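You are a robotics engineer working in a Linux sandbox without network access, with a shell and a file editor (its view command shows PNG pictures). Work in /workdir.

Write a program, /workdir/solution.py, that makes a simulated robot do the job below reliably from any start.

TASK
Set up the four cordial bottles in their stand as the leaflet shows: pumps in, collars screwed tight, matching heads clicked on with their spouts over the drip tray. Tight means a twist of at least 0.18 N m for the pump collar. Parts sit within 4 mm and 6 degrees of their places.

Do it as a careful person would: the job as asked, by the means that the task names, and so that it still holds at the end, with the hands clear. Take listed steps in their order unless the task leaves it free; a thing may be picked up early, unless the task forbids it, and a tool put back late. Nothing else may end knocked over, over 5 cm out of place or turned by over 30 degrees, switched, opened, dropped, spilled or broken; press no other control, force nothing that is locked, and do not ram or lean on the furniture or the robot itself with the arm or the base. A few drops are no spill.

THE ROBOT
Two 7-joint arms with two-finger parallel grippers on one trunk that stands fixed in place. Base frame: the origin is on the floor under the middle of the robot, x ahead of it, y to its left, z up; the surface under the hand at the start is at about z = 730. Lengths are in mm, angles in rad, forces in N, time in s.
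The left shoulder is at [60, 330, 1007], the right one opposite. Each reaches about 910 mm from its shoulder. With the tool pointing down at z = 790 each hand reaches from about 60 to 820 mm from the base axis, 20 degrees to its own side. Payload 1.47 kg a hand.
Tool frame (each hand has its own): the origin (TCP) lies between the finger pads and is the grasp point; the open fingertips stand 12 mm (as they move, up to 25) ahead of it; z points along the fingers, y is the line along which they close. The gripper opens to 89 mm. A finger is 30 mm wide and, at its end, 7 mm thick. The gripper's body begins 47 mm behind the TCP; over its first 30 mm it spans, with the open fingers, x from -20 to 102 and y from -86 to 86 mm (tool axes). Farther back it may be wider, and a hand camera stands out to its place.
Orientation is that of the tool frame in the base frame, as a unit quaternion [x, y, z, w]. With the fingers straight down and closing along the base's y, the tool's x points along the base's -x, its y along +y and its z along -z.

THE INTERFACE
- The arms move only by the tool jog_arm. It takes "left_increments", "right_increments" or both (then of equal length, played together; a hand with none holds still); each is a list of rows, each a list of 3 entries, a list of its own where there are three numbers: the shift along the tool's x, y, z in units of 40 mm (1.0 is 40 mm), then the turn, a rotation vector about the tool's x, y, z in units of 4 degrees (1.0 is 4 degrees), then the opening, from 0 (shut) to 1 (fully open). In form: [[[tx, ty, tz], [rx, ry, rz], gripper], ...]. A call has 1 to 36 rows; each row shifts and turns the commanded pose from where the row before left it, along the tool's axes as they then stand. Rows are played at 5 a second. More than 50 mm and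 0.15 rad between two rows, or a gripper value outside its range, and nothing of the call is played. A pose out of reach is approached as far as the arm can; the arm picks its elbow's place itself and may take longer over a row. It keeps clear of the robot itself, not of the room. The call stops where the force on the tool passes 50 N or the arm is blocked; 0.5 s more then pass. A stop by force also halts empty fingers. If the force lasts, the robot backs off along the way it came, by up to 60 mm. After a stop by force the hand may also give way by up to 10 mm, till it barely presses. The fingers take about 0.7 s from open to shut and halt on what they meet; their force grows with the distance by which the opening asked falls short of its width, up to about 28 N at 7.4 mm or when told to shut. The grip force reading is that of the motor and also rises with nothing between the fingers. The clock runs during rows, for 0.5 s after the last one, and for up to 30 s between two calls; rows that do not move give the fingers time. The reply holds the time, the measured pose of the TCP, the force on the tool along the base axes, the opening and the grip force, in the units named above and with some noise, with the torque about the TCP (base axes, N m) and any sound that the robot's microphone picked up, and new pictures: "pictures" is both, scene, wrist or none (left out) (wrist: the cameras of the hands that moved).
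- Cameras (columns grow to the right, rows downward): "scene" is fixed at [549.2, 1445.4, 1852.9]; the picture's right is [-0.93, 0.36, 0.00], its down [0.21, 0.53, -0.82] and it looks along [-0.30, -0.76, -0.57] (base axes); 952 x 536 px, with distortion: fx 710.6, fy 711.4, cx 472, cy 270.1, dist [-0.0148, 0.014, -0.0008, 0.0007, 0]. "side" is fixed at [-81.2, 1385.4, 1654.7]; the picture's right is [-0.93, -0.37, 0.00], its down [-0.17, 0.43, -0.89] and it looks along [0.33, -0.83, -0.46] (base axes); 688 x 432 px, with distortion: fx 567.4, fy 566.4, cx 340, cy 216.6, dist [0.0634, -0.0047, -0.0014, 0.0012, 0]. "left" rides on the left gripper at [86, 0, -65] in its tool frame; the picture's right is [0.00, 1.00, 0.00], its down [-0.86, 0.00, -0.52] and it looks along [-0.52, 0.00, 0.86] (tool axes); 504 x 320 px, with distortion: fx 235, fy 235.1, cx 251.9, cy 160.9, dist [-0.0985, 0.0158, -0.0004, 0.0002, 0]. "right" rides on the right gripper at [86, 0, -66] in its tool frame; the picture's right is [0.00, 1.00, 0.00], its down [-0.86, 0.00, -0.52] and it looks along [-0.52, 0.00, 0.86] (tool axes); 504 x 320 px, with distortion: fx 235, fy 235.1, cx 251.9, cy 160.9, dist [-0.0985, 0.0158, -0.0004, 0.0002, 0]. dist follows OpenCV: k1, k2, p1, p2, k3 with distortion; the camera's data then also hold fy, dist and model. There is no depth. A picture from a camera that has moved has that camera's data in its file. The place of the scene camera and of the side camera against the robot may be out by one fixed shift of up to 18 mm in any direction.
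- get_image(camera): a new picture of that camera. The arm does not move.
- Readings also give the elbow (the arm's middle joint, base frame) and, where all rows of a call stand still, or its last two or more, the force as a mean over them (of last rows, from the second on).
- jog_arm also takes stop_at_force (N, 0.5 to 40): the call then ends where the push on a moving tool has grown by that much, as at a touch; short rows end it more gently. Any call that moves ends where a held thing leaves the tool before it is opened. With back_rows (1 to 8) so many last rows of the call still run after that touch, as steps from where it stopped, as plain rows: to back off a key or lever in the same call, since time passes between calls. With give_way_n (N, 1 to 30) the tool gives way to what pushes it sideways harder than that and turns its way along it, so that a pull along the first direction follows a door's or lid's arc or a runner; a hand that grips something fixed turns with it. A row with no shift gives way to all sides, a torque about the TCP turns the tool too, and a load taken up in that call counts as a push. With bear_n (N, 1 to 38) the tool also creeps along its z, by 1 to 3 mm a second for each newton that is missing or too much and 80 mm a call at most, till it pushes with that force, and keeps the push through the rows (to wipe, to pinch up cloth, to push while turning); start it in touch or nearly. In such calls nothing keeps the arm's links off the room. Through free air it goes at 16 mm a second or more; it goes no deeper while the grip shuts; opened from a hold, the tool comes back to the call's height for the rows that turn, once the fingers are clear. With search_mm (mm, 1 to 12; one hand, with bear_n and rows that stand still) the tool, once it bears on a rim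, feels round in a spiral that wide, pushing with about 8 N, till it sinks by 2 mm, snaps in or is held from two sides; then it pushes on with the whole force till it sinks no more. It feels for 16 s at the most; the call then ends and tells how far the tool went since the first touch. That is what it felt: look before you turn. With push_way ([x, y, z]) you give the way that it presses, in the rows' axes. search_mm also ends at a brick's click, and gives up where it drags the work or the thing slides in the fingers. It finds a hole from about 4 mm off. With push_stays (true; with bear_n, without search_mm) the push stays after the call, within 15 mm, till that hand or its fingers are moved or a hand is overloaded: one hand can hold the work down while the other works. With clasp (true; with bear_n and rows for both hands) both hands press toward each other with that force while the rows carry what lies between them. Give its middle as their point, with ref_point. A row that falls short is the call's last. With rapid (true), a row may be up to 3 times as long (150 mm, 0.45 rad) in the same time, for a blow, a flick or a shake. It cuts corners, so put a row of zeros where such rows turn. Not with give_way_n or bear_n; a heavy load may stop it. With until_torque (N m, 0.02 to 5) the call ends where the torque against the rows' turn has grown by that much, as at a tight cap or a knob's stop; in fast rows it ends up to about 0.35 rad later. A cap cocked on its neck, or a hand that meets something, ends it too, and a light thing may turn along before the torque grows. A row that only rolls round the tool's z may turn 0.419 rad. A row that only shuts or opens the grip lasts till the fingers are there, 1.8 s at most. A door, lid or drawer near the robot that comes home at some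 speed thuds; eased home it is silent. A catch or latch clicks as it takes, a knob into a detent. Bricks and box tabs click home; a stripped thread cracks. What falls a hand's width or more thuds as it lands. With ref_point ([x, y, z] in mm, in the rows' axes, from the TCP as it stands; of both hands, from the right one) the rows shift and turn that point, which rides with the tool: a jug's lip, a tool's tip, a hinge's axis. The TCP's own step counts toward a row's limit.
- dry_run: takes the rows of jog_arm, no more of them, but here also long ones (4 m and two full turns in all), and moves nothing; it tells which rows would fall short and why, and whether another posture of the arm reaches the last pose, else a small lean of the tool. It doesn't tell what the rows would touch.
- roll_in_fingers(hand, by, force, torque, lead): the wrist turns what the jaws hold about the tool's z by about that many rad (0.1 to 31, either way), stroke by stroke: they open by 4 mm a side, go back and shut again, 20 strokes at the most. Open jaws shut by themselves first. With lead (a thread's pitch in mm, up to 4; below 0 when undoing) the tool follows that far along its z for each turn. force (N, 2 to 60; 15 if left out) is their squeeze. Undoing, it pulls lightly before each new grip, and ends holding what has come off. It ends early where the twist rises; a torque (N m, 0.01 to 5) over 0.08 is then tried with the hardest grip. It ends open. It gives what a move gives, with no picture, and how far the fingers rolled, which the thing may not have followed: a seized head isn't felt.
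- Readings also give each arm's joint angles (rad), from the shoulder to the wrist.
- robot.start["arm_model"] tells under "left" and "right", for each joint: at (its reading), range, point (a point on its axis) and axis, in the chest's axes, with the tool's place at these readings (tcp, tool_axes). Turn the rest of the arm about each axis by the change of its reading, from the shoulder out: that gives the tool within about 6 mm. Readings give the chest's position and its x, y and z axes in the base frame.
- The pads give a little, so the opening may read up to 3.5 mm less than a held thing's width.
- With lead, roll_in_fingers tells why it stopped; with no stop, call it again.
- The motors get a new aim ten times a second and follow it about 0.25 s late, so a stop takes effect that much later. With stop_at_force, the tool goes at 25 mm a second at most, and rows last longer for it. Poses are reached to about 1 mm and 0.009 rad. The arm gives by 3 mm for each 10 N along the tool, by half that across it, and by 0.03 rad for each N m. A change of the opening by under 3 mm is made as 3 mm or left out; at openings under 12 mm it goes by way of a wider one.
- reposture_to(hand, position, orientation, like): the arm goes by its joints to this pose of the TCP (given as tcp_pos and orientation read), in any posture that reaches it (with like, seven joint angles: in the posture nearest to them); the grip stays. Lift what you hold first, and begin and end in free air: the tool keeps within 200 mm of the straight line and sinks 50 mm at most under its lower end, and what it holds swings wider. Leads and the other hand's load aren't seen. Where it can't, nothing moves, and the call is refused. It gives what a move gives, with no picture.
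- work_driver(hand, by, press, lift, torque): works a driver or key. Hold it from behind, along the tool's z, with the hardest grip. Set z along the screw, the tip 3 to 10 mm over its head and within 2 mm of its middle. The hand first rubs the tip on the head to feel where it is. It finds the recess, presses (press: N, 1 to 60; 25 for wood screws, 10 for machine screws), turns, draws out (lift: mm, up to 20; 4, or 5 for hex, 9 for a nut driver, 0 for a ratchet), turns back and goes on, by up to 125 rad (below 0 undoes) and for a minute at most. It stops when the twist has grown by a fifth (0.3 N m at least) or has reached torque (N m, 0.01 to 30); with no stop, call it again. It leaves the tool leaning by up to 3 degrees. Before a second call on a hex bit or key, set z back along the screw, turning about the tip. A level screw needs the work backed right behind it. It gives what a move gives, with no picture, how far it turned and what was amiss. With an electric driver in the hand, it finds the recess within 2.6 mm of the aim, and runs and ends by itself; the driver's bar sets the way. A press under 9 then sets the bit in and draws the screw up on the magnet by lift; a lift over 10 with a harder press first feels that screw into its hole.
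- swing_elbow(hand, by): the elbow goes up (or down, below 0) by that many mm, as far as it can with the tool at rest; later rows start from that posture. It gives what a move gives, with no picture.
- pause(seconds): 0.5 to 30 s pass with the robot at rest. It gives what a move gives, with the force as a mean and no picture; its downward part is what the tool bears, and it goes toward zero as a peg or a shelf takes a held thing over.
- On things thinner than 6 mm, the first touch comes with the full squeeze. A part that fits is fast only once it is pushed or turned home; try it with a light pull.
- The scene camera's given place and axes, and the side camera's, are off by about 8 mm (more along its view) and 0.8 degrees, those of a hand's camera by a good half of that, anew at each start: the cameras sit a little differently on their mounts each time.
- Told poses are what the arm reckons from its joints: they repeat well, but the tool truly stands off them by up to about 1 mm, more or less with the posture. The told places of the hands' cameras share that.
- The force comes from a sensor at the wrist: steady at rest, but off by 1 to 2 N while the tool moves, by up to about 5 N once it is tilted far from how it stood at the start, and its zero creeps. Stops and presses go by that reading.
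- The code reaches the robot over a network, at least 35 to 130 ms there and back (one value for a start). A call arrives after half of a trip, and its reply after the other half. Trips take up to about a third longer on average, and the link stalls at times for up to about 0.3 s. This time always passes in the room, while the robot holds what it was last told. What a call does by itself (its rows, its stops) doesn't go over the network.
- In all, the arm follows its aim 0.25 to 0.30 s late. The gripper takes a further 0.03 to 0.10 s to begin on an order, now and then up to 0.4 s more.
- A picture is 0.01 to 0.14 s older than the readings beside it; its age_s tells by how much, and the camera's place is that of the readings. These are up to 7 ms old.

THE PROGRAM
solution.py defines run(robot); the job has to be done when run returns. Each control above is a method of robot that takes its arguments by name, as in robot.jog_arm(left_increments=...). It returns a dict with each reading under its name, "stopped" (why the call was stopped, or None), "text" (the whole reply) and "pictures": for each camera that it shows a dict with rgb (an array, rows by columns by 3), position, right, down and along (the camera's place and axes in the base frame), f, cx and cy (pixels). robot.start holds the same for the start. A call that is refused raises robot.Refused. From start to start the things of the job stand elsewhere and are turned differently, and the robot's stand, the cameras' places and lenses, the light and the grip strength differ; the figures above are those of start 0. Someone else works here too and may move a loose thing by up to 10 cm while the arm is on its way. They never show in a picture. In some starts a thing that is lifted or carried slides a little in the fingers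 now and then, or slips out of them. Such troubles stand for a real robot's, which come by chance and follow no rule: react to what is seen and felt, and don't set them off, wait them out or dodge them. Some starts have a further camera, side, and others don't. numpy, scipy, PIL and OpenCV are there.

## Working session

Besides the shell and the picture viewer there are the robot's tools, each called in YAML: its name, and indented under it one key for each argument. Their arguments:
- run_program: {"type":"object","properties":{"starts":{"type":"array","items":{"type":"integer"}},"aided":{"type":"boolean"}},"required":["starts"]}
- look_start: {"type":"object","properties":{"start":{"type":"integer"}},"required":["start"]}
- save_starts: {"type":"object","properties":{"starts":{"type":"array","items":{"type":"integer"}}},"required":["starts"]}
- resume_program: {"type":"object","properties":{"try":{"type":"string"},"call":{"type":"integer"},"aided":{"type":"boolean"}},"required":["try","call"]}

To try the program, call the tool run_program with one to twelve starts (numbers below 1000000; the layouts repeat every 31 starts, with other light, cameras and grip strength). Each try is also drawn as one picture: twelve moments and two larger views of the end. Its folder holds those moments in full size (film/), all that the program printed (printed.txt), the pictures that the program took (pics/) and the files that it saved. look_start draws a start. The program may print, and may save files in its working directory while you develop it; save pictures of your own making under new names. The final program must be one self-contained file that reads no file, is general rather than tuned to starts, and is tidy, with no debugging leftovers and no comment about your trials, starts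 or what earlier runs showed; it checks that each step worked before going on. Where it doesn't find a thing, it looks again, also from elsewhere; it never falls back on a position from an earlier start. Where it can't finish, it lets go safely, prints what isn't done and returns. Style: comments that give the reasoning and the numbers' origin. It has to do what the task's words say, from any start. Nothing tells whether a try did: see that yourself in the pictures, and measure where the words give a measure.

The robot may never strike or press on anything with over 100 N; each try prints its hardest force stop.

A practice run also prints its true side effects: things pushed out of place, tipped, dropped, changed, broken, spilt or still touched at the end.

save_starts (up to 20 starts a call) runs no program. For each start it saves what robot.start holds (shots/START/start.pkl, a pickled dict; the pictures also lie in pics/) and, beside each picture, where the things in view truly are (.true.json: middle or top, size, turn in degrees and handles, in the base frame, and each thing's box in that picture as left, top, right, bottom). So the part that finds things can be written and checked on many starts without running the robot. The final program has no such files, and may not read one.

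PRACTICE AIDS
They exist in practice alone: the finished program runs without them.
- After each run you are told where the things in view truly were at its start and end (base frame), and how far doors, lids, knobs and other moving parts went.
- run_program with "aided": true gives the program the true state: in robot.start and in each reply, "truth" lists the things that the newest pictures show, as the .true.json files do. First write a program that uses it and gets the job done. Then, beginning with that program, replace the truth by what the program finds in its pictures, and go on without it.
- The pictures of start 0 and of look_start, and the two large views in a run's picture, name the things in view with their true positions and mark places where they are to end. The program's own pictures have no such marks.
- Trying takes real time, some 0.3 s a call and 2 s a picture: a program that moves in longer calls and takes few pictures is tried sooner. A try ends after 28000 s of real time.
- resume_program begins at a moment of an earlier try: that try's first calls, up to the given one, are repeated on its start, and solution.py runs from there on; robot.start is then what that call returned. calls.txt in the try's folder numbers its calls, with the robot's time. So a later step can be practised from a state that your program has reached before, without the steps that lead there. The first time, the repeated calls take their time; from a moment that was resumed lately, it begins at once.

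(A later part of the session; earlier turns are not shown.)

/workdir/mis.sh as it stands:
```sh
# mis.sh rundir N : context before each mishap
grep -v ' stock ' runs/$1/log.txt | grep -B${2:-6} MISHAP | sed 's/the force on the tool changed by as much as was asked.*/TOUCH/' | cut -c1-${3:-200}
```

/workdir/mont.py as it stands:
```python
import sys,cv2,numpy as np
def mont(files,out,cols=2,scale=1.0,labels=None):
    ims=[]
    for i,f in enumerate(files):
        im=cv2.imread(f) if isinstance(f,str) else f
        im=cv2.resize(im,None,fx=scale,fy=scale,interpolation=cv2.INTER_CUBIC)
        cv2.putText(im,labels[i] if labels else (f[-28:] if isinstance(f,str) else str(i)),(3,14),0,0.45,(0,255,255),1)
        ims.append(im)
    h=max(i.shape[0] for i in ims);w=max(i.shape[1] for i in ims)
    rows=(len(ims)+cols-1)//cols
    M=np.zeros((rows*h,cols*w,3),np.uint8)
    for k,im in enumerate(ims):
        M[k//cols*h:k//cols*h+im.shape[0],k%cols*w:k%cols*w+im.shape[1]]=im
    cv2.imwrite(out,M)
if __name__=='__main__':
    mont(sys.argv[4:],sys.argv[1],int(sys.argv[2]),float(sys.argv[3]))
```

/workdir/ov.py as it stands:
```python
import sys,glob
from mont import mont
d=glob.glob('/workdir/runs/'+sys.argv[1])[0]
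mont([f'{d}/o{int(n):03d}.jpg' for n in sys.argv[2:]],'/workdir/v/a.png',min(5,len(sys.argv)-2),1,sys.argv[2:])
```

run_program:
  starts: [96,115,119,99,122,114,111,97,121,109,93,75]
  aided: true

```text
start 96: the program ran to its end; ended at 1472 s after 728 calls; force stops 0; side effects: none; picture: runs/019_start96/film.png
truly, at the start (base frame, mm): bottle stand middle [620.0, -19.0, 758.0], turned -94.0 degrees; cordial bottle middle [645.0, 342.0, 807.0], turned -93.0 degrees; pump middle [700.0, -237.0, 825.0], turned -90.0 degrees; cordial bottle middle [438.0, 314.0, 807.0], turned 59.0 degrees; pump middle [700.0, -299.0, 825.0], turned -90.0 degrees; cordial bottle middle [566.0, 209.0, 807.0], turned -128.0 degrees; pump middle [700.0, -361.0, 825.0], turned -90.0 degrees; cordial bottle middle [470.0, 224.0, 807.0], turned -120.0 degrees; pump middle [700.0, -423.0, 825.0], turned -90.0 degrees; pump collar middle [559.0, -218.0, 745.0], turned -90.0 degrees; pump head middle [648.0, -254.0, 748.0], turned 157.0 degrees; pump collar middle [454.0, -363.0, 745.0], turned -129.0 degrees; pump head middle [422.0, -511.0, 742.0], turned 65.0 degrees; pump collar middle [446.0, -180.0, 743.0], turned -125.0 degrees; pump head middle [533.0, -431.0, 748.0], turned -46.0 degrees; pump collar middle [732.0, -483.0, 743.0], turned -175.0 degrees
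truly, at the end (base frame, mm): bottle stand middle [620.0, -19.0, 758.0], turned -94.0 degrees; cordial bottle middle [654.0, 84.0, 817.0], turned -94.0 degrees; pump middle [655.0, 85.0, 847.0], turned -80.0 degrees; cordial bottle middle [650.0, 14.0, 817.0], turned -5.0 degrees; pump middle [641.0, -125.0, 847.0], turned -83.0 degrees; cordial bottle middle [645.0, -56.0, 817.0], turned -96.0 degrees; pump middle [650.0, 14.0, 847.0], turned -54.0 degrees; cordial bottle middle [641.0, -126.0, 817.0], turned -96.0 degrees; pump middle [645.0, -56.0, 847.0], turned -57.0 degrees; pump collar middle [654.0, 84.0, 883.0], turned -69.0 degrees; pump head middle [633.0, 92.0, 928.0], turned -108.0 degrees; pump collar middle [645.0, -56.0, 883.0], turned -110.0 degrees; pump head middle [627.0, 15.0, 929.0], turned -93.0 degrees; pump collar middle [641.0, -126.0, 883.0], turned 164.0 degrees; pump head middle [623.0, -54.0, 929.0], turned -93.0 degrees; pump collar middle [650.0, 14.0, 883.0], turned 132.0 degrees
Looking round again: the pump has slipped out of the fingers.
Looking round again: no hand can get at the teal head.

start 115: the program ran to its end; ended at 1218 s after 601 calls; force stops 0; side effects: none; picture: runs/019_start115/film.png
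truly, at the start (base frame, mm): bottle stand middle [567.0, 121.0, 758.0], turned -170.0 degrees; cordial bottle middle [638.0, 406.0, 807.0], turned -117.0 degrees; pump middle [700.0, -137.0, 825.0], turned -90.0 degrees; cordial bottle middle [459.0, 471.0, 807.0], turned 29.0 degrees; pump middle [700.0, -199.0, 825.0], turned -90.0 degrees; cordial bottle middle [554.0, 289.0, 807.0], turned -70.0 degrees; pump middle [700.0, -261.0, 825.0], turned -90.0 degrees; cordial bottle middle [464.0, 343.0, 807.0], turned -107.0 degrees; pump middle [700.0, -323.0, 825.0], turned -90.0 degrees; pump collar middle [652.0, -131.0, 745.0], turned 167.0 degrees; pump head middle [502.0, -197.0, 748.0], turned -90.0 degrees; pump collar middle [585.0, -191.0, 745.0], turned 103.0 degrees; pump head middle [559.0, -396.0, 742.0], turned -60.0 degrees; pump collar middle [600.0, -264.0, 745.0], turned -90.0 degrees; pump head middle [548.0, -120.0, 748.0], turned -152.0 degrees; pump collar middle [433.0, -324.0, 744.0], turned -3.0 degrees
truly, at the end (base frame, mm): bottle stand middle [567.0, 121.0, 758.0], turned -170.0 degrees; cordial bottle middle [675.0, 112.0, 817.0], turned -82.0 degrees; pump middle [469.0, 75.0, 847.0], turned -50.0 degrees; cordial bottle middle [606.0, 100.0, 817.0], turned 9.0 degrees; pump middle [675.0, 113.0, 847.0], turned -57.0 degrees; cordial bottle middle [538.0, 87.0, 817.0], turned -81.0 degrees; pump middle [606.0, 100.0, 847.0], turned -74.0 degrees; cordial bottle middle [469.0, 74.0, 817.0], turned -81.0 degrees; pump middle [538.0, 87.0, 847.0], turned -59.0 degrees; pump collar middle [469.0, 74.0, 883.0], turned 171.0 degrees; pump head middle [671.0, 135.0, 929.0], turned -169.0 degrees; pump collar middle [675.0, 112.0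, 883.0], turned 122.0 degrees; pump head middle [602.0, 122.0, 930.0], turned -169.0 degrees; pump collar middle [606.0, 100.0, 883.0], turned -78.0 degrees; pump head middle [534.0, 109.0, 929.0], turned -170.0 degrees; pump collar middle [538.0, 87.0, 883.0], turned 107.0 degrees
Looking round again: lifting the yellow bottle failed.

start 119: the program ran to its end; ended at 1157 s after 554 calls; force stops 0; side effects: none; picture: runs/019_start119/film.png
truly, at the start (base frame, mm): bottle stand middle [441.0, 125.0, 758.0], turned -91.0 degrees; cordial bottle middle [441.0, 544.0, 807.0], turned 108.0 degrees; pump middle [550.0, -87.0, 825.0], turned -90.0 degrees; cordial bottle middle [319.0, 526.0, 807.0], turned 49.0 degrees; pump middle [550.0, -149.0, 825.0], turned -90.0 degrees; cordial bottle middle [458.0, 403.0, 807.0], turned 61.0 degrees; pump middle [550.0, -211.0, 825.0], turned -90.0 degrees; cordial bottle middle [303.0, 339.0, 807.0], turned 17.0 degrees; pump middle [550.0, -273.0, 825.0], turned -90.0 degrees; pump collar middle [283.0, -98.0, 744.0], turned -103.0 degrees; pump head middle [352.0, -147.0, 748.0], turned -90.0 degrees; pump collar middle [439.0, -68.0, 745.0], turned 160.0 degrees; pump head middle [275.0, -291.0, 742.0], turned -169.0 degrees; pump collar middle [476.0, -214.0, 745.0], turned 97.0 degrees; pump head middle [289.0, 14.0, 742.0], turned 107.0 degrees; pump collar middle [484.0, -303.0, 745.0], turned -25.0 degrees
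truly, at the end (base frame, mm): bottle stand middle [442.0, 125.0, 758.0], turned -91.0 degrees; cordial bottle middle [471.0, 229.0, 817.0], turned 88.0 degrees; pump middle [471.0, 229.0, 847.0], turned -53.0 degrees; cordial bottle middle [470.0, 159.0, 817.0], turned -93.0 degrees; pump middle [468.0, 19.0, 847.0], turned -75.0 degrees; cordial bottle middle [469.0, 89.0, 817.0], turned -2.0 degrees; pump middle [469.0, 90.0, 847.0], turned -53.0 degrees; cordial bottle middle [467.0, 19.0, 817.0], turned -3.0 degrees; pump middle [470.0, 159.0, 847.0], turned -152.0 degrees; pump collar middle [470.0, 159.0, 883.0], turned 40.0 degrees; pump head middle [448.0, 230.0, 929.0], turned -91.0 degrees; pump collar middle [471.0, 229.0, 883.0], turned -162.0 degrees; pump head middle [447.0, 159.0, 929.0], turned -91.0 degrees; pump collar middle [469.0, 89.0, 883.0], turned -164.0 degrees; pump head middle [446.0, 90.0, 929.0], turned -90.0 degrees; pump collar middle [467.0, 19.0, 883.0], turned 147.0 degrees

start 99: the program ran to its end; ended at 1128 s after 578 calls; force stops 0; side effects: none; picture: runs/019_start99/film.png
truly, at the start (base frame, mm): bottle stand middle [521.0, 111.0, 758.0], turned -173.0 degrees; cordial bottle middle [591.0, 417.0, 807.0], turned -134.0 degrees; pump middle [650.0, -137.0, 825.0], turned -90.0 degrees; cordial bottle middle [452.0, 494.0, 807.0], turned -118.0 degrees; pump middle [650.0, -199.0, 825.0], turned -90.0 degrees; cordial bottle middle [576.0, 294.0, 807.0], turned -41.0 degrees; pump middle [650.0, -261.0, 825.0], turned -90.0 degrees; cordial bottle middle [454.0, 405.0, 807.0], turned 95.0 degrees; pump middle [650.0, -323.0, 825.0], turned -90.0 degrees; pump collar middle [447.0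, -79.0, 743.0], turned -126.0 degrees; pump head middle [516.0, -226.0, 748.0], turned -176.0 degrees; pump collar middle [704.0, -223.0, 743.0], turned -44.0 degrees; pump head middle [514.0, -333.0, 748.0], turned -116.0 degrees; pump collar middle [596.0, -265.0, 745.0], turned -5.0 degrees; pump head middle [452.0, -131.0, 748.0], turned -90.0 degrees; pump collar middle [657.0, -383.0, 743.0], turned -27.0 degrees
truly, at the end (base frame, mm): bottle stand middle [521.0, 111.0, 758.0], turned -173.0 degrees; cordial bottle middle [629.0, 96.0, 817.0], turned -174.0 degrees; pump middle [490.0, 79.0, 847.0], turned -55.0 degrees; cordial bottle middle [560.0, 88.0, 817.0], turned -174.0 degrees; pump middle [629.0, 96.0, 847.0], turned -53.0 degrees; cordial bottle middle [490.0, 80.0, 817.0], turned 5.0 degrees; pump middle [559.0, 88.0, 847.0], turned -53.0 degrees; cordial bottle middle [420.0, 71.0, 817.0], turned 95.0 degrees; pump middle [420.0, 71.0, 847.0], turned -62.0 degrees; pump collar middle [629.0, 96.0, 883.0], turned -163.0 degrees; pump head middle [627.0, 119.0, 929.0], turned -173.0 degrees; pump collar middle [560.0, 88.0, 883.0], turned -13.0 degrees; pump head middle [556.0, 111.0, 929.0], turned -173.0 degrees; pump collar middle [490.0, 80.0, 883.0], turned 71.0 degrees; pump head middle [488.0, 102.0, 929.0], turned -173.0 degrees; pump collar middle [420.0, 71.0, 883.0], turned 93.0 degrees

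start 122: the program ran to its end; ended at 1376 s after 664 calls; force stops 0; side effects: none; picture: runs/019_start122/film.png
truly, at the start (base frame, mm): bottle stand middle [645.0, 91.0, 758.0], turned -91.0 degrees; cordial bottle middle [625.0, 335.0, 807.0], turned -47.0 degrees; pump middle [700.0, -137.0, 825.0], turned -90.0 degrees; cordial bottle middle [565.0, 435.0, 807.0], turned 30.0 degrees; pump middle [700.0, -199.0, 825.0], turned -90.0 degrees; cordial bottle middle [450.0, 433.0, 807.0], turned -88.0 degrees; pump middle [700.0, -261.0, 825.0], turned -90.0 degrees; cordial bottle middle [491.0, 309.0, 807.0], turned -25.0 degrees; pump middle [700.0, -323.0, 825.0], turned -90.0 degrees; pump collar middle [488.0, -133.0, 745.0], turned -151.0 degrees; pump head middle [497.0, -48.0, 742.0], turned -145.0 degrees; pump collar middle [749.0, -231.0, 743.0], turned 9.0 degrees; pump head middle [549.0, -362.0, 748.0], turned 74.0 degrees; pump collar middle [637.0, -306.0, 745.0], turned 34.0 degrees; pump head middle [435.0, -91.0, 742.0], turned -4.0 degrees; pump collar middle [637.0, -374.0, 744.0], turned -99.0 degrees
truly, at the end (base frame, mm): bottle stand middle [627.0, 101.0, 758.0], turned -92.0 degrees; cordial bottle middle [658.0, 205.0, 817.0], turned -94.0 degrees; pump middle [658.0, 205.0, 847.0], turned -74.0 degrees; cordial bottle middle [656.0, 135.0, 817.0], turned -93.0 degrees; pump middle [656.0, 135.0, 847.0], turned -55.0 degrees; cordial bottle middle [654.0, 66.0, 817.0], turned 177.0 degrees; pump middle [654.0, 66.0, 847.0], turned -67.0 degrees; cordial bottle middle [652.0, -5.0, 817.0], turned -94.0 degrees; pump middle [652.0, -4.0, 847.0], turned -73.0 degrees; pump collar middle [658.0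, 205.0, 883.0], turned -130.0 degrees; pump head middle [636.0, 206.0, 929.0], turned -92.0 degrees; pump collar middle [652.0, -5.0, 883.0], turned 60.0 degrees; pump head middle [633.0, 136.0, 929.0], turned -91.0 degrees; pump collar middle [656.0, 135.0, 883.0], turned 115.0 degrees; pump head middle [631.0, 66.0, 929.0], turned -92.0 degrees; pump collar middle [654.0, 66.0, 883.0], turned -31.0 degrees

start 114: the program ran to its end; ended at 1278 s after 614 calls; force stops 0; side effects: none; picture: runs/019_start114/film.png
truly, at the start (base frame, mm): bottle stand middle [641.0, 38.0, 758.0], turned -93.0 degrees; cordial bottle middle [494.0, 126.0, 756.0], turned -106.0 degrees; pump middle [750.0, -187.0, 825.0], turned -90.0 degrees; cordial bottle middle [538.0, 398.0, 807.0], turned 165.0 degrees; pump middle [750.0, -249.0, 825.0], turned -90.0 degrees; cordial bottle middle [583.0, 270.0, 807.0], turned -178.0 degrees; pump middle [750.0, -311.0, 825.0], turned -90.0 degrees; cordial bottle middle [639.0, 359.0, 807.0], turned -151.0 degrees; pump middle [750.0, -373.0, 825.0], turned -90.0 degrees; pump collar middle [653.0, -158.0, 745.0], turned 22.0 degrees; pump head middle [489.0, -225.0, 748.0], turned -99.0 degrees; pump collar middle [674.0, -298.0, 745.0], turned -153.0 degrees; pump head middle [534.0, -394.0, 748.0], turned 44.0 degrees; pump collar middle [477.0, -164.0, 743.0], turned 138.0 degrees; pump head middle [668.0, -230.0, 748.0], turned 65.0 degrees; pump collar middle [629.0, -402.0, 745.0], turned 106.0 degrees
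truly, at the end (base frame, mm): bottle stand middle [636.0, 55.0, 758.0], turned -93.0 degrees; cordial bottle middle [669.0, 158.0, 817.0], turned -95.0 degrees; pump middle [669.0, 158.0, 847.0], turned -50.0 degrees; cordial bottle middle [665.0, 88.0, 817.0], turned 86.0 degrees; pump middle [665.0, 88.0, 847.0], turned -69.0 degrees; cordial bottle middle [661.0, 18.0, 817.0], turned 85.0 degrees; pump middle [657.0, -52.0, 847.0], turned -93.0 degrees; cordial bottle middle [657.0, -52.0, 817.0], turned 85.0 degrees; pump middle [661.0, 18.0, 847.0], turned -65.0 degrees; pump collar middle [661.0, 18.0, 883.0], turned 12.0 degrees; pump head middle [646.0, 159.0, 929.0], turned -94.0 degrees; pump collar middle [657.0, -52.0, 883.0], turned 167.0 degrees; pump head middle [643.0, 89.0, 929.0], turned -93.0 degrees; pump collar middle [669.0, 158.0, 883.0], turned -78.0 degrees; pump head middle [639.0, 19.0, 929.0], turned -93.0 degrees; pump collar middle [665.0, 88.0, 883.0], turned 143.0 degrees

start 111: the program ran to its end; ended at 1067 s after 547 calls; force stops 0; side effects: none; picture: runs/019_start111/film.png
truly, at the start (base frame, mm): bottle stand middle [516.0, 30.0, 758.0], turned -89.0 degrees; cordial bottle middle [326.0, 305.0, 805.0], turned 52.0 degrees; pump middle [585.0, -216.0, 825.0], turned -92.0 degrees; cordial bottle middle [347.0, 398.0, 807.0], turned 169.0 degrees; pump middle [582.0, -278.0, 825.0], turned -92.0 degrees; cordial bottle middle [533.0, 245.0, 807.0], turned 156.0 degrees; pump middle [580.0, -340.0, 825.0], turned -92.0 degrees; cordial bottle middle [491.0, 331.0, 807.0], turned 18.0 degrees; pump middle [578.0, -402.0, 825.0], turned -92.0 degrees; pump collar middle [485.0, -203.0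, 745.0], turned -92.0 degrees; pump head middle [344.0, -96.0, 742.0], turned -176.0 degrees; pump collar middle [492.0, -267.0, 745.0], turned -35.0 degrees; pump head middle [319.0, -406.0, 748.0], turned -102.0 degrees; pump collar middle [480.0, -339.0, 745.0], turned -92.0 degrees; pump head middle [388.0, -203.0, 748.0], turned -92.0 degrees; pump collar middle [472.0, -400.0, 745.0], turned -69.0 degrees
truly, at the end (base frame, mm): bottle stand middle [516.0, 31.0, 758.0], turned -89.0 degrees; cordial bottle middle [540.0, 136.0, 817.0], turned 0.0 degrees; pump middle [544.0, -3.0, 847.0], turned -75.0 degrees; cordial bottle middle [542.0, 66.0, 817.0], turned 90.0 degrees; pump middle [540.0, 137.0, 847.0], turned -51.0 degrees; cordial bottle middle [544.0, -4.0, 817.0], turned 90.0 degrees; pump middle [546.0, -73.0, 847.0], turned -68.0 degrees; cordial bottle middle [546.0, -74.0, 817.0], turned -90.0 degrees; pump middle [541.0, 67.0, 847.0], turned -39.0 degrees; pump collar middle [540.0, 136.0, 883.0], turned -67.0 degrees; pump head middle [518.0, 136.0, 929.0], turned -88.0 degrees; pump collar middle [546.0, -74.0, 883.0], turned -145.0 degrees; pump head middle [519.0, 66.0, 929.0], turned -89.0 degrees; pump collar middle [544.0, -4.0, 883.0], turned -8.0 degrees; pump head middle [521.0, -4.0, 929.0], turned -88.0 degrees; pump collar middle [542.0, 66.0, 883.0], turned 32.0 degrees

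start 97: the program ran to its end; ended at 1086 s after 552 calls; force stops 0; side effects: none; picture: runs/019_start97/film.png
truly, at the start (base frame, mm): bottle stand middle [597.0, 137.0, 758.0], turned -86.0 degrees; cordial bottle middle [589.0, 485.0, 807.0], turned 179.0 degrees; pump middle [689.0, -89.0, 825.0], turned -92.0 degrees; cordial bottle middle [497.0, 478.0, 807.0], turned -48.0 degrees; pump middle [686.0, -151.0, 825.0], turned -92.0 degrees; cordial bottle middle [621.0, 341.0, 807.0], turned 121.0 degrees; pump middle [683.0, -213.0, 825.0], turned -92.0 degrees; cordial bottle middle [483.0, 381.0, 807.0], turned 87.0 degrees; pump middle [681.0, -275.0, 825.0], turned -92.0 degrees; pump collar middle [600.0, -91.0, 745.0], turned 86.0 degrees; pump head middle [428.0, -122.0, 748.0], turned -101.0 degrees; pump collar middle [571.0, -155.0, 745.0], turned -126.0 degrees; pump head middle [492.0, -303.0, 752.0], turned -176.0 degrees; pump collar middle [571.0, -241.0, 745.0], turned 26.0 degrees; pump head middle [471.0, -51.0, 748.0], turned -166.0 degrees; pump collar middle [585.0, -330.0, 743.0], turned 23.0 degrees
truly, at the end (base frame, mm): bottle stand middle [597.0, 138.0, 758.0], turned -86.0 degrees; cordial bottle middle [618.0, 244.0, 817.0], turned -178.0 degrees; pump middle [618.0, 245.0, 847.0], turned -76.0 degrees; cordial bottle middle [622.0, 174.0, 817.0], turned -178.0 degrees; pump middle [631.0, 35.0, 847.0], turned -77.0 degrees; cordial bottle middle [626.0, 105.0, 817.0], turned 2.0 degrees; pump middle [626.0, 104.0, 847.0], turned -67.0 degrees; cordial bottle middle [631.0, 35.0, 817.0], turned 2.0 degrees; pump middle [622.0, 175.0, 847.0], turned -72.0 degrees; pump collar middle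 [622.0, 174.0, 883.0], turned -154.0 degrees; pump head middle [595.0, 243.0, 930.0], turned -86.0 degrees; pump collar middle [618.0, 244.0, 883.0], turned -98.0 degrees; pump head middle [599.0, 174.0, 929.0], turned -87.0 degrees; pump collar middle [626.0, 105.0, 883.0], turned 38.0 degrees; pump head middle [603.0, 103.0, 929.0], turned -86.0 degrees; pump collar middle [631.0, 35.0, 883.0], turned 143.0 degrees

start 121: the program ran to its end; ended at 595 s after 295 calls; force stops 0; side effects: none; picture: runs/019_start121/film.png
truly, at the start (base frame, mm): bottle stand middle [422.0, 5.0, 758.0], turned 17.0 degrees; cordial bottle middle [304.0, 260.0, 807.0], turned -174.0 degrees; pump middle [550.0, -237.0, 825.0], turned -90.0 degrees; cordial bottle middle [420.0, 353.0, 807.0], turned 107.0 degrees; pump middle [550.0, -299.0, 825.0], turned -90.0 degrees; cordial bottle middle [294.0, 344.0, 807.0], turned 78.0 degrees; pump middle [550.0, -361.0, 825.0], turned -90.0 degrees; cordial bottle middle [430.0, 210.0, 807.0], turned -136.0 degrees; pump middle [550.0, -423.0, 825.0], turned -90.0 degrees; pump collar middle [282.0, -280.0, 744.0], turned 82.0 degrees; pump head middle [403.0, -298.0, 748.0], turned -88.0 degrees; pump collar middle [483.0, -310.0, 745.0], turned 58.0 degrees; pump head middle [279.0, -485.0, 742.0], turned 4.0 degrees; pump collar middle [599.0, -373.0, 743.0], turned 163.0 degrees; pump head middle [463.0, -384.0, 748.0], turned -84.0 degrees; pump collar middle [434.0, -459.0, 745.0], turned 23.0 degrees
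truly, at the end (base frame, mm): 
Looking round again: the right arm was stopped on its way: stopped (right hand): the held thing left the tool; the commanded pose is now the measured one.
Not done at the green bottle: the collar is not in place.
Not done at the green bottle: the collar is not tight.
Not done at the teal bottle: the collar is not in place.
Not done at the teal bottle: the collar is not tight.
Not done at the yellow bottle: the collar is not in place.
Not done at the yellow bottle: the collar is not tight.
Not done at the red bottle: the head is not in place.
Not done at the red bottle: the head is not clicked on.
Not done at the green bottle: the head is not in place.
Not done at the green bottle: the head is not clicked on.
Not done at the teal bottle: the head is not in place.
Not done at the teal bottle: the head is not clicked on.
Not done at the yellow bottle: the head is not in place.
Not done at the yellow bottle: the head is not clicked on.
(arm, mouth, stance.tool, [self.stand] + stack, attempt > 0)]
             ~~~~~~~~~~~~^^^^^^^^^^^^^^^^^^^^^^^^^^^^^^^^^^^^^^^^^^^^^^^^^^^^^^^^^^^^
  File "solution.py", line 945, in look_at
    cost += 300 * (apply(poses @ arm.hold, arm.load.shape.points)[..., 2].min(1) < top + 3)
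                                           ^^^^^^^^^^^^^^
AttributeError: 'NoneType' object has no attribute 'shape'

start 109: the program ran to its end; ended at 1136 s after 543 calls; force stops 0; side effects: none; picture: runs/019_start109/film.png
truly, at the start (base frame, mm): bottle stand middle [430.0, 34.0, 758.0], turned -90.0 degrees; cordial bottle middle [304.0, 433.0, 807.0], turned -113.0 degrees; pump middle [550.0, -187.0, 825.0], turned -90.0 degrees; cordial bottle middle [501.0, 316.0, 807.0], turned 86.0 degrees; pump middle [550.0, -249.0, 825.0], turned -90.0 degrees; cordial bottle middle [462.0, 420.0, 807.0], turned -116.0 degrees; pump middle [550.0, -311.0, 825.0], turned -90.0 degrees; cordial bottle middle [304.0, 264.0, 807.0], turned 131.0 degrees; pump middle [550.0, -373.0, 825.0], turned -90.0 degrees; pump collar middle [601.0, -338.0, 743.0], turned -54.0 degrees; pump head middle [502.0, -327.0, 748.0], turned 3.0 degrees; pump collar middle [385.0, -166.0, 745.0], turned 117.0 degrees; pump head middle [304.0, -423.0, 748.0], turned -11.0 degrees; pump collar middle [450.0, -314.0, 745.0], turned -90.0 degrees; pump head middle [506.0, -162.0, 748.0], turned 178.0 degrees; pump collar middle [522.0, -433.0, 743.0], turned 140.0 degrees
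truly, at the end (base frame, mm): bottle stand middle [431.0, 35.0, 758.0], turned -90.0 degrees; cordial bottle middle [458.0, 140.0, 817.0], turned 88.0 degrees; pump middle [459.0, 0.0, 847.0], turned -72.0 degrees; cordial bottle middle [458.0, 70.0, 817.0], turned -1.0 degrees; pump middle [457.0, 140.0, 847.0], turned -49.0 degrees; cordial bottle middle [458.0, 0.0, 817.0], turned 178.0 degrees; pump middle [459.0, -70.0, 847.0], turned -83.0 degrees; cordial bottle middle [459.0, -70.0, 817.0], turned 178.0 degrees; pump middle [458.0, 69.0, 847.0], turned -40.0 degrees; pump collar middle [458.0, 0.0, 883.0], turned 1.0 degrees; pump head middle [435.0, 140.0, 929.0], turned -90.0 degrees; pump collar middle [458.0, 140.0, 883.0], turned 141.0 degrees; pump head middle [436.0, 69.0, 929.0], turned -90.0 degrees; pump collar middle [458.0, 70.0, 883.0], turned 84.0 degrees; pump head middle [436.0, 0.0, 929.0], turned -89.0 degrees; pump collar middle [459.0, -70.0, 883.0], turned -93.0 degrees

start 93: the program ran to its end; ended at 1134 s after 564 calls; force stops 0; side effects: none; picture: runs/019_start93/film.png
truly, at the start (base frame, mm): bottle stand middle [488.0, -45.0, 758.0], turned -13.0 degrees; cordial bottle middle [527.0, 360.0, 807.0], turned -141.0 degrees; pump middle [583.0, -250.0, 825.0], turned -92.0 degrees; cordial bottle middle [431.0, 285.0, 807.0], turned -170.0 degrees; pump middle [582.0, -312.0, 825.0], turned -92.0 degrees; cordial bottle middle [508.0, 178.0, 807.0], turned 94.0 degrees; pump middle [580.0, -374.0, 825.0], turned -92.0 degrees; cordial bottle middle [400.0, 176.0, 807.0], turned -80.0 degrees; pump middle [578.0, -436.0, 825.0], turned -92.0 degrees; pump collar middle [628.0, -333.0,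 744.0], turned 82.0 degrees; pump head middle [429.0, -353.0, 748.0], turned -159.0 degrees; pump collar middle [519.0, -361.0, 745.0], turned -86.0 degrees; pump head middle [369.0, -480.0, 748.0], turned -56.0 degrees; pump collar middle [439.0, -192.0, 744.0], turned 173.0 degrees; pump head middle [356.0, -255.0, 748.0], turned 105.0 degrees; pump collar middle [462.0, -445.0, 745.0], turned -17.0 degrees
truly, at the end (base frame, mm): bottle stand middle [488.0, -45.0, 758.0], turned -13.0 degrees; cordial bottle middle [393.0, 6.0, 817.0], turned 165.0 degrees; pump middle [529.0, -26.0, 847.0], turned -73.0 degrees; cordial bottle middle [460.0, -10.0, 817.0], turned 165.0 degrees; pump middle [461.0, -10.0, 847.0], turned -56.0 degrees; cordial bottle middle [529.0, -26.0, 817.0], turned 75.0 degrees; pump middle [392.0, 7.0, 847.0], turned -36.0 degrees; cordial bottle middle [597.0, -42.0, 817.0], turned -105.0 degrees; pump middle [597.0, -41.0, 847.0], turned -71.0 degrees; pump collar middle [393.0, 6.0, 883.0], turned 137.0 degrees; pump head middle [387.0, -15.0, 929.0], turned -13.0 degrees; pump collar middle [460.0, -10.0, 883.0], turned 95.0 degrees; pump head middle [456.0, -32.0, 929.0], turned -13.0 degrees; pump collar middle [529.0, -26.0, 883.0], turned 123.0 degrees; pump head middle [524.0, -48.0, 929.0], turned -13.0 degrees; pump collar middle [597.0, -42.0, 883.0], turned 39.0 degrees
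Looking round again: the right arm has no free way.

start 75: the program ran to its end; ended at 1089 s after 546 calls; force stops 0; side effects: none; picture: runs/019_start75/film.png
truly, at the start (base frame, mm): bottle stand middle [481.0, 126.0, 758.0], turned -88.0 degrees; cordial bottle middle [520.0, 446.0, 807.0], turned -64.0 degrees; pump middle [600.0, -87.0, 825.0], turned -90.0 degrees; cordial bottle middle [462.0, 530.0, 807.0], turned 83.0 degrees; pump middle [600.0, -149.0, 825.0], turned -90.0 degrees; cordial bottle middle [551.0, 329.0, 807.0], turned 129.0 degrees; pump middle [600.0, -211.0, 825.0], turned -90.0 degrees; cordial bottle middle [371.0, 346.0, 807.0], turned -52.0 degrees; pump middle [600.0, -273.0, 825.0], turned -90.0 degrees; pump collar middle [654.0, -150.0, 743.0], turned 48.0 degrees; pump head middle [487.0, -193.0, 748.0], turned -160.0 degrees; pump collar middle [349.0, -222.0, 745.0], turned 141.0 degrees; pump head middle [345.0, -312.0, 748.0], turned -90.0 degrees; pump collar middle [414.0, -248.0, 745.0], turned 2.0 degrees; pump head middle [405.0, -90.0, 748.0], turned 81.0 degrees; pump collar middle [549.0, -291.0, 745.0], turned -93.0 degrees
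truly, at the end (base frame, mm): bottle stand middle [481.0, 126.0, 758.0], turned -88.0 degrees; cordial bottle middle [504.0, 232.0, 817.0], turned -90.0 degrees; pump middle [504.0, 232.0, 847.0], turned -72.0 degrees; cordial bottle middle [507.0, 162.0, 817.0], turned 0.0 degrees; pump middle [512.0, 22.0, 847.0], turned -70.0 degrees; cordial bottle middle [510.0, 92.0, 817.0], turned 1.0 degrees; pump middle [507.0, 162.0, 847.0], turned -44.0 degrees; cordial bottle middle [512.0, 23.0, 817.0], turned -179.0 degrees; pump middle [509.0, 92.0, 847.0], turned -48.0 degrees; pump collar middle [510.0, 92.0, 883.0], turned 43.0 degrees; pump head middle [481.0, 231.0, 929.0], turned -88.0 degrees; pump collar middle [507.0, 162.0, 883.0], turned 173.0 degrees; pump head middle [484.0, 161.0, 929.0], turned -88.0 degrees; pump collar middle [504.0, 232.0, 883.0], turned 42.0 degrees; pump head middle [487.0, 91.0, 929.0], turned -88.0 degrees; pump collar middle [512.0, 23.0, 883.0], turned -83.0 degrees
```

```bash
cd /workdir && for r in 121 115 93; do echo == $r; bash mis.sh 019_start$r 8 250; done; grep -A6 MISHAP runs/019_start121/log.txt | cut -c1-250; tail -32 runs/019_start121/log.txt | cut -c1-250 | head -14
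```

```text
== 121
[116 214s]      . r jog_  (313.3 -0.7 851.8 y-162.1 t0.4) w 68.0 F [ 0.1 -0.1 -0.1] T [0.02 0.   0.  ] 
[117 215s]      . r jog_  (312.7 -1.0 887.7 y-162.1 t0.5) w 68.0 F [ 0.4 -0.2 -0.1] T [ 0.03  0.05 -0.01] 
[118 216s]      . r jog_  (312.7 -1.0 887.7 y-162.1 t0.4) w 68.0 F [ 0.4 -0.4 -0.2] T [ 0.05  0.05 -0.01] 
[118 216s]   confirm#32 teal bottle (311.4 0.3 746.1 y17.7 t0.8) d [-1.1  0.5  0. ] agr 0.38 ERR [-0.7  1.   0. ] tilt 0
[118 216s] INSTALL pump -> yellow cpu 55
[118 216s] TAKE pump right cost 8.9 grasp 4.5 foot 0 tool (550.0 -422.8 897.5 y170.0 t0.0) way [0. 0. 1.]
[119 220s]      . r jog_  (313.1 0.6 892.9 y-162.1 t1.0) w 30.1 F [-0.1 -1.4  8.5] T [-0.06  0.17  0.  ] 
[120 221s]      . r repo  (313.3 1.5 917.6 y-162.1 t1.1) w 30.4 F [-0.3 -0.8  1.4] T [ 0.12 -0.07 -0.01] stopped (right hand): the held thing left the tool; the commanded pose is now the measured one
[120 221s] MISHAP the right arm was stopped on its way: stopped (right hand): the held thing left the tool; the commanded pose is now the measured one
== 115
[101 192s]      . l jog_  (463.7 343.3 906.7 y163.6 t0.3) w 68.0 F [ 0.1 -0.1  0. ] T [0.02 0.   0.  ] 
[101 192s]   refit#25 yellow bottle (464.7 343.6 736.0 y73.9 t0.0) d [ 0.9  0.4 -0. ] agr 0.45 ERR [ 0.7  0.6 -0. ] tilt 0
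[102 194s]      . l jog_ {'stop_at_force': 6} (465.4 343.9 870.2 y163.6 t0.4) w 68.0 F [ 0.2  0.  -0.1] T [0.01 0.01 0.01] 
[103 195s]      . l jog_  (465.4 343.8 870.4 y163.6 t0.4) w 68.0 F [ 0.   0.  -0.1] T [ 0.   -0.01  0.01] 
[103 195s]   refit#26 yellow bottle (464.6 343.4 736.0 y74.1 t0.0) d [-0.1 -0.1 -0. ] agr 0.44 ERR [ 0.6  0.4 -0. ] tilt 0
[104 197s]      . l jog_ {'stop_at_force': 6} (464.8 343.2 841.4 y164.5 t0.3) w 68.0 F [ 0.1  0.  -0.3] T [0.01 0.01 0.  ] 
[105 198s]      . l jog_  (464.7 343.3 841.4 y164.5 t0.3) w 52.6 F [ 0.1  0.2 -0.1] T [-0.02  0.01  0.  ] 
[106 200s]      . l jog_  (464.6 342.6 906.2 y164.5 t0.3) w 11.2 F [ 0.4 -0.2 -0.2] T [ 0.02  0.03 -0.01] stopped in row 4 (left hand): the held thing left the tool; the commanded pose is now the measured one
[106 200s] MISHAP lifting the yellow bottle failed
== 93
[332 722s]   refit#147 collar (625.3 -332.5 734.8 y0.8 t15.8) d [-0.2 -0.1  0. ] agr 0.64 ERR [-0.1  0.2 -0. ] tilt 15
[333 723s]      . r jog_ {'stop_at_force': 6} (636.8 -334.2 766.4 y164.7 t30.8) w 51.6 F [ 0.6 -0.3  0. ] T [ 0.06  0.07 -0.03] 
[334 724s]      . r jog_  (636.9 -334.0 766.6 y164.7 t30.8) w 35.6 F [ 0.7 -0.5  0.2] T [ 0.08  0.06 -0.04] 
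[335 726s]      . r jog_  (637.0 -334.2 831.2 y164.7 t30.9) w 35.6 F [ 0.5 -0.6 -0.2] T [ 0.09  0.08 -0.06] 
[336 727s]      . r jog_  (637.2 -334.2 831.5 y164.7 t30.8) w 35.6 F [ 0.7 -0.6 -0.1] T [ 0.1   0.1  -0.05] 
[336 727s]   hold#148 collar change [0.8 -0.1 0.0 | 0.0 0.0 0.0] vs nominal [0.4 -0.1 -0.0 | 0.0 0.0 0.0] agr 0.52 ERR [-0.5  0.5  0.1] tilt 15
[336 727s] PLACE right cost 10.0 grasp 9.5 foot 0 tool (394.4 9.0 913.8 y-133.2 t15.0) way [0. 0. 1.]
[337 732s]      . r jog_ {'stop_at_force': 6} (637.1 -334.2 861.2 y164.7 t30.8) w 35.6 F [ 0.7 -0.4  0. ] T [ 0.08  0.08 -0.05] 
[337 732s] MISHAP the right arm has no free way
[120 221s] MISHAP the right arm was stopped on its way: stopped (right hand): the held thing left the tool; the commanded pose is now the measured one
[121 222s]      . r repo  (313.2 1.4 978.0 y-162.1 t1.2) w 30.4 F [ 0.5 -0.2 -0.2] T [0.02 0.07 0.  ] 
[122 225s]      . r repo  (399.3 -420.8 1070.0 y14.7 t11.9) w 30.4 F [ 0.1 -0.1  0.2] T [0.01 0.03 0.01] 
[123 232s]      . l repo  (400.3 119.9 1080.0 y-0.0 t9.8) w 68.0 F [ 0.6 -0.1 -0.1] T [ 0.04  0.1  -0.01] 
[124 234s]      . l jog_  (400.3 120.0 1080.0 y0.1 t9.8) w 19.6 F [ 0.4 -0.2 -0.1] T [ 0.05  0.08 -0.01] 
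[125 234s]      . l jog_  (400.3 120.0 1080.0 y0.1 t9.8) w 19.6 F [ 0.7 -0.1 -0.1] T [0.03 0.11 0.  ] 
[126 240s]      . l repo  (500.3 229.6 1070.3 y-89.8 t0.2) w 19.6 F [ 0.7 -0.3  0.1] T [0.05 0.12 0.01] 
[289 585s]   refit#113 green bottle (380.7 20.7 746.0 y16.3 t0.0) d [ 0.8  0.4 -0. ] agr 0.33 ERR [-0.3 -0.3  0. ] tilt 0
[289 585s]   refit#114 pump (381.4 21.7 766.0 y-122.6 t0.0) d [1.5 1.5 0. ] agr 0.45 ERR [-0.6 -0.3  0.1] tilt 0
[290 587s]      . l jog_ {'stop_at_force': 6} (378.9 22.4 962.8 y137.4 t14.9) w 0.0 F [0.8 0.2 0.6] T [ 0.    0.13 -0.02] 
[291 589s]      . l jog_ {'stop_at_force': 6} (379.4 22.2 953.9 y137.4 t15.0) w 0.0 F [0.5 0.2 0.9] T [ 0.02  0.12 -0.02] stopped in row 2 (left hand): the force on the tool changed by as much as was asked; the commanded pose now lies on the row's li
[291 589s]   down: left 42.9 lateral [ 0.1 -0.6]
[292 590s]      . l jog_ {'stop_at_force': 6} (379.8 22.0 953.9 y137.4 t15.4) w 0.0 F [ 1.  -0.4  1.1] T [ 0.06  0.16 -0.02] stopped in row 1 (left hand): the force on the tool changed by as much as was asked; the commanded pose now lies on the row's
[293 591s]      . l jog_  (379.2 22.4 983.9 y136.9 t15.2) w 0.0 F [1.1 0.2 0.5] T [ 0.01  0.17 -0.04] 
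[294 595s]      . l repo  (400.2 420.3 1090.1 y-14.7 t10.0) w 0.0 F [0.7 0.2 0.5] T [-0.03  0.09  0.02] 
[294 595s] Traceback (most recent call last):
  File "solution.py", line 1811, in run
    _run(robot)
    ~~~~^^^^^^^
  File "solution.py", line 1730, in run
    job.work()
```

```bash
cd /workdir && grep -vF ']      .' runs/019_start96/log.txt | grep -E "MISHAP|INSTALL|TAKE|HAND|SET_|SLIDE|down:|teal head" | cut -c1-200 | sed -n 12,200p
```

```text
[97 185s] TAKE yellow bottle right cost 0.4 grasp 0.0 foot 0 tool (470.6 223.9 841.9 y-120.7 t0.0) way [0. 0. 1.]
[117 213s]   down: left 1.1 lateral [1.2 0.7]
[120 216s] INSTALL pump -> teal cpu 56
[120 216s] TAKE pump right cost 15.3 grasp 10.5 foot 0 tool (693.6 -238.4 901.3 y-170.0 t30.0) way [0. 0. 1.]
[138 253s]   down: left 2.0 lateral [-0.4  0.3]
[141 256s] INSTALL pump -> green cpu 62
[141 256s] TAKE pump right cost 10.6 grasp 7.5 foot 0 tool (696.4 -422.8 900.4 y169.9 t15.0) way [0. 0. 1.]
[149 270s] MISHAP the pump has slipped out of the fingers
[177 332s]    stock teal head (638.7 -275.6 736.0 y156.0 t0.0) agr 0.58 ERR [-0.2 -1.   0.5] tilt 0
[177 332s] INSTALL pump -> red cpu 72
[177 332s] TAKE pump right cost 10.6 grasp 7.5 foot 0 tool (696.4 -422.8 900.4 y169.9 t15.0) way [0. 0. 1.]
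[194 371s]   down: left -0.1 lateral [0.2 0.6]
[197 374s] INSTALL pump -> yellow cpu 76
[197 374s] TAKE pump right cost 8.9 grasp 4.5 foot 0 tool (700.5 -299.2 897.5 y-170.1 t0.0) way [0. 0. 1.]
[213 403s]   down: left 0.1 lateral [0.7 0.1]
[216 406s] INSTALL pump -> green cpu 79
[216 406s] TAKE pump right cost 10.6 grasp 7.5 foot 0 tool (696.9 -360.7 900.4 y170.0 t15.0) way [0. 0. 1.]
[235 440s]   down: left 0.1 lateral [0.9 0.5]
[238 443s] INSTALL collar -> teal cpu 89
[239 456s] TAKE collar left cost 13.0 grasp 3.0 foot 0 tool (557.2 -216.9 766.9 y135.0 t15.0) way [0. 0. 1.]
[257 486s]   down: left 10.9 lateral [ 0.6 -0.2]
[277 565s] INSTALL collar -> red cpu 101
[278 577s] TAKE collar right cost 10.0 grasp 0.0 foot 0 tool (453.4 -363.3 763.9 y-180.0 t0.0) way [0. 0. 1.]
[296 606s]   down: left 0.0 lateral [0.1 0.6]
[315 684s] INSTALL collar -> yellow cpu 111
[315 684s] TAKE collar right cost 13.4 grasp 3.0 foot 0 tool (444.3 -178.7 764.3 y-89.5 t4.5) way [0. 0. 1.]
[334 720s]   down: left 0.2 lateral [0.3 0.7]
[353 796s] SLIDE 
[353 796s] TAKE pump rack right cost 0.4 grasp 5.0 foot 0 tool (699.9 -328.1 874.2 y-90.0 t15.0) way [0. 0. 1.]
[392 877s]    stock teal head (600.6 -277.0 736.0 y155.7 t0.0) agr 0.59 ERR [-0.1 -1.5  0.5] tilt 0
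[392 877s] INSTALL collar -> green cpu 136
[392 877s] TAKE collar right cost 18.8 grasp 7.5 foot 0 tool (719.2 -490.1 763.7 y-75.0 t15.0) way [0. 0. 1.]
[410 926s]   down: left -0.2 lateral [ 0.5 -0.4]
[429 1004s] INSTALL teal head -> teal cpu 146
[431 1017s] TAKE teal head left cost 22.2 grasp 21.0 foot 0 tool (596.1 -270.6 773.9 y125.7 t45.0) way [0. 0. 1.]
[435 1024s]   refit#181 teal head (602.8 -277.0 736.0 y160.2 t0.0) d [ 0.5  0.7 -0. ] agr 0.29 ERR [ 0.5 -0.8  0.5] tilt 0
[437 1027s]   refit#182 teal head (602.6 -273.2 731.9 y159.2 t10.0) d [-0.2  1.2 -0.5] agr 0.37 ERR [0.3 0.4 0. ] tilt 0
[440 1038s] TAKE teal head right cost 19.4 grasp 18.0 foot 0 tool (598.5 -276.0 770.4 y125.4 t24.4) way [-0.34  0.23  0.91]
[444 1043s]   refit#183 teal head (601.1 -272.7 731.9 y155.0 t10.0) d [-0.2 -0.2 -0. ] agr 0.49 ERR [0.1 0.2 0. ] tilt 0
[446 1046s]   refit#184 teal head (601.1 -276.9 736.0 y156.5 t0.0) d [-0.  -1.4  0.5] agr 0.57 ERR [ 0.1 -1.3  0.5] tilt 0
[449 1054s] TAKE teal head left cost 21.9 grasp 21.0 foot 0 tool (596.4 -270.6 773.9 y126.5 t45.0) way [0. 0. 1.]
[453 1062s]   refit#185 teal head (602.2 -277.4 736.0 y159.8 t0.0) d [-0.  -0.1 -0. ] agr 0.32 ERR [ 0.  -1.3  0.5] tilt 0
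[455 1064s]   refit#186 teal head (602.0 -273.8 731.7 y158.1 t9.1) d [-0.   1.1 -1. ] agr 0.37 ERR [-0.  -0.2 -0.5] tilt 0
[458 1074s] TAKE teal head right cost 19.7 grasp 18.0 foot 0 tool (597.8 -276.0 770.3 y124.6 t24.9) way [-0.33  0.26  0.91]
[462 1079s]   refit#187 teal head (600.7 -276.5 736.0 y156.5 t0.0) d [-0.3 -0.6  1. ] agr 0.58 ERR [-0.3 -0.8  0.5] tilt 0
[463 1080s] MISHAP no hand can get at the teal head
[492 1141s]    stock teal head (600.7 -276.8 736.0 y156.0 t0.0) agr 0.59 ERR [-0.2 -1.2  0.5] tilt 0
[492 1141s] INSTALL red head -> red cpu 168
[492 1141s] TAKE red head right cost 0.4 grasp 0.0 foot 0 tool (510.0 -416.6 770.4 y-136.2 t0.0) way [0. 0. 1.]
[510 1176s]   down: left 8.3 lateral [0.4 0.3]
[529 1192s] INSTALL yellow head -> yellow cpu 172
[529 1192s] TAKE yellow head right cost 0.7 grasp 0.0 foot 0 tool (462.8 -210.5 770.4 y90.1 t0.0) way [0. 0. 1.]
[547 1218s]   down: left 6.6 lateral [ 0.4 -0. ]
[567 1234s] INSTALL green head -> green cpu 175
[567 1234s] TAKE green head right cost 66.0 grasp 6.0 foot 1 tool (441.8 -520.4 771.5 y154.7 t0.0) way [0. 0. 1.]
[577 1251s] HAND_OVER 
[580 1259s] TAKE green head left cost 4.4 grasp 0.0 foot 0 tool (420.0 34.4 1040.0 y180.0 t90.0) way [0. 1. 0.]
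[598 1289s]   down: left 5.4 lateral [ 1.1 -0.3]
[616 1304s] INSTALL teal head -> teal cpu 189
[617 1321s] TAKE teal head right cost 27.4 grasp 26.5 foot 0 tool (594.4 -275.2 777.2 y166.0 t30.0) way [0. 0. 1.]
[621 1327s]   refit#232 teal head (601.3 -276.8 736.0 y156.4 t0.0) d [ 0.5 -0.   0. ] agr 0.58 ERR [ 0.3 -1.2  0.5] tilt 0
[623 1330s]   refit#233 teal head (601.3 -276.7 736.0 y156.4 t0.0) d [-0.   0.1  0. ] agr 0.61 ERR [ 0.2 -1.1  0.5] tilt 0
[627 1336s]   hold#234 teal head change [-1.4 -0.1 0.0 | 0.0 -0.0 -0.1] vs nominal [-0.7 -0.1 -1.5 | 0.0 -0.2 -0.1] agr 0.27 ERR [-4.4  3.   1.6] tilt 5
[631 1344s]   hold#235 teal head change [0.0 -0.1 0.0 | 0.0 -0.0 0.8] vs nominal [-0.6 -0.1 -1.5 | -0.0 -0.2 0.7] agr 0.36 ERR [-1.3 -5.3  1.3] tilt 5
[634 1348s]   hold#239 teal head change [-0.1 -0.1 0.0 | 0.0 -0.0 1.1] vs nominal [-0.8 -0.2 -1.5 | -0.0 -0.2 1.8] agr 0.35 ERR [-1.4 -6.3  1.1] tilt 5
[636 1352s]   down: left 8.1 lateral [0.9 0.5]
[667 1379s]   hold#243 teal head change [0.5 0.1 0.0 | 0.0 -0.0 0.1] vs nominal [-0.2 -0.1 -1.5 | -0.0 -0.2 1.9] agr 0.26 ERR [-1.6 -5.6  0.4] tilt 7
[670 1382s]   confirm#244 teal head (656.3 84.7 918.4 y-96.4 t3.0) d [2.2 1.1 0.3] agr 0.25 ERR [ 0.6 -4.3 -0.7] tilt 6
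[674 1393s]   refit#247 teal head (653.2 84.7 917.5 y-96.5 t0.0) d [-2.   0.6  0. ] agr 0.27 ERR [-2.1 -3.8 -1. ] tilt 6
[676 1396s]   refit#250 teal head (653.0 84.8 917.5 y-96.4 t0.0) d [-2.3  0.6  0. ] agr 0.28 ERR [-2.4 -3.7 -1. ] tilt 6
[727 1472s]   refit#251 teal head (654.0 84.4 917.5 y-94.7 t0.0) d [ 2.2 -0.7 -0. ] agr 0.28 ERR [-1.5 -5.7  2. ] tilt 1
[727 1472s]    stock teal head (654.0 84.4 917.5 y-94.7 t0.0) agr 0.28 ERR [-1.5 -5.7  2. ] tilt 1
```

```bash
cd /workdir && python3 ov.py 019_start96 181 182 183 184 185 186 233 234 235 243 244 251; awk -F'[[ ]' '$2>=255 && $2<=261' runs/019_start96/log.txt | cut -c1-200
```

```text
[255 481s]      . l jog_  (650.7 85.1 973.6 y161.1 t14.9) w 34.8 F [0.  0.9 0.6] T [-0.14  0.01 -0.07] 
[255 481s]   hold#98 collar change [-0.0 -0.0 -0.0 | -0.0 0.0 -0.0] vs nominal [-0.3 -0.1 -0.0 | -0.0 0.0 -0.0] agr 0.66 ERR [0.  0.3 0.2] tilt 0
[255 481s]   refit#99 stand (620.3 -18.9 730.0 y-93.7 t0.0) d [0.  0.1 0. ] agr 0.45 ERR [ 0.3  0.1 -0. ] tilt 0
[255 481s]   refit#100 teal bottle (654.8 84.2 746.0 y-94.2 t0.0) d [ 0.3  0.1 -0. ] agr 0.43 ERR [ 0.8 -0.8 -0. ] tilt 0
[255 481s]   refit#101 pump (652.3 84.6 766.0 y-153.6 t0.0) d [-2.2  0.5  0. ] agr 0.49 ERR [ 0.3 -0.4  0. ] tilt 0
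[256 483s]      . l jog_ {'stop_at_force': 6} (651.4 85.9 962.7 y161.3 t15.1) w 34.8 F [0.4 1.1 0.9] T [-0.15  0.07 -0.07] 
[257 486s]      . l jog_ {'stop_at_force': 6} (651.8 85.0 921.8 y161.3 t15.1) w 34.8 F [0.4 1.  0.7] T [-0.13  0.07 -0.07] stopped in row 3 (left hand): the force on the tool changed by as much as was
[257 486s]   down: left 10.9 lateral [ 0.6 -0.2]
[258 487s]      . l jog_ {'stop_at_force': 6} (651.6 84.5 911.0 y161.3 t15.1) w 34.8 F [0.3 0.7 0.5] T [-0.15  0.03 -0.06] stopped in row 1 (left hand): the force on the tool changed by as much as was
[259 488s]      . l jog_  (651.5 84.6 910.8 y161.3 t15.1) w 52.1 F [ 0.2  0.8 -0.2] T [-0.12  0.01 -0.07] 
[260 489s]      . l jog_  (651.4 84.7 947.4 y161.3 t15.1) w 52.1 F [0.3 0.7 0.3] T [-0.09  0.04 -0.06] 
[261 490s]      . l jog_  (651.5 84.6 947.1 y161.3 t15.1) w 52.1 F [0.1 0.9 0.8] T [-0.12  0.02 -0.07] 
[261 490s]   confirm#102 collar (654.4 84.7 880.0 y-93.7 t0.1) d [ 0.8  0.3 -0. ] agr 0.46 ERR [ 0.4 -0.3  0.5] tilt 0
[261 490s] TIGHTEN teal
```

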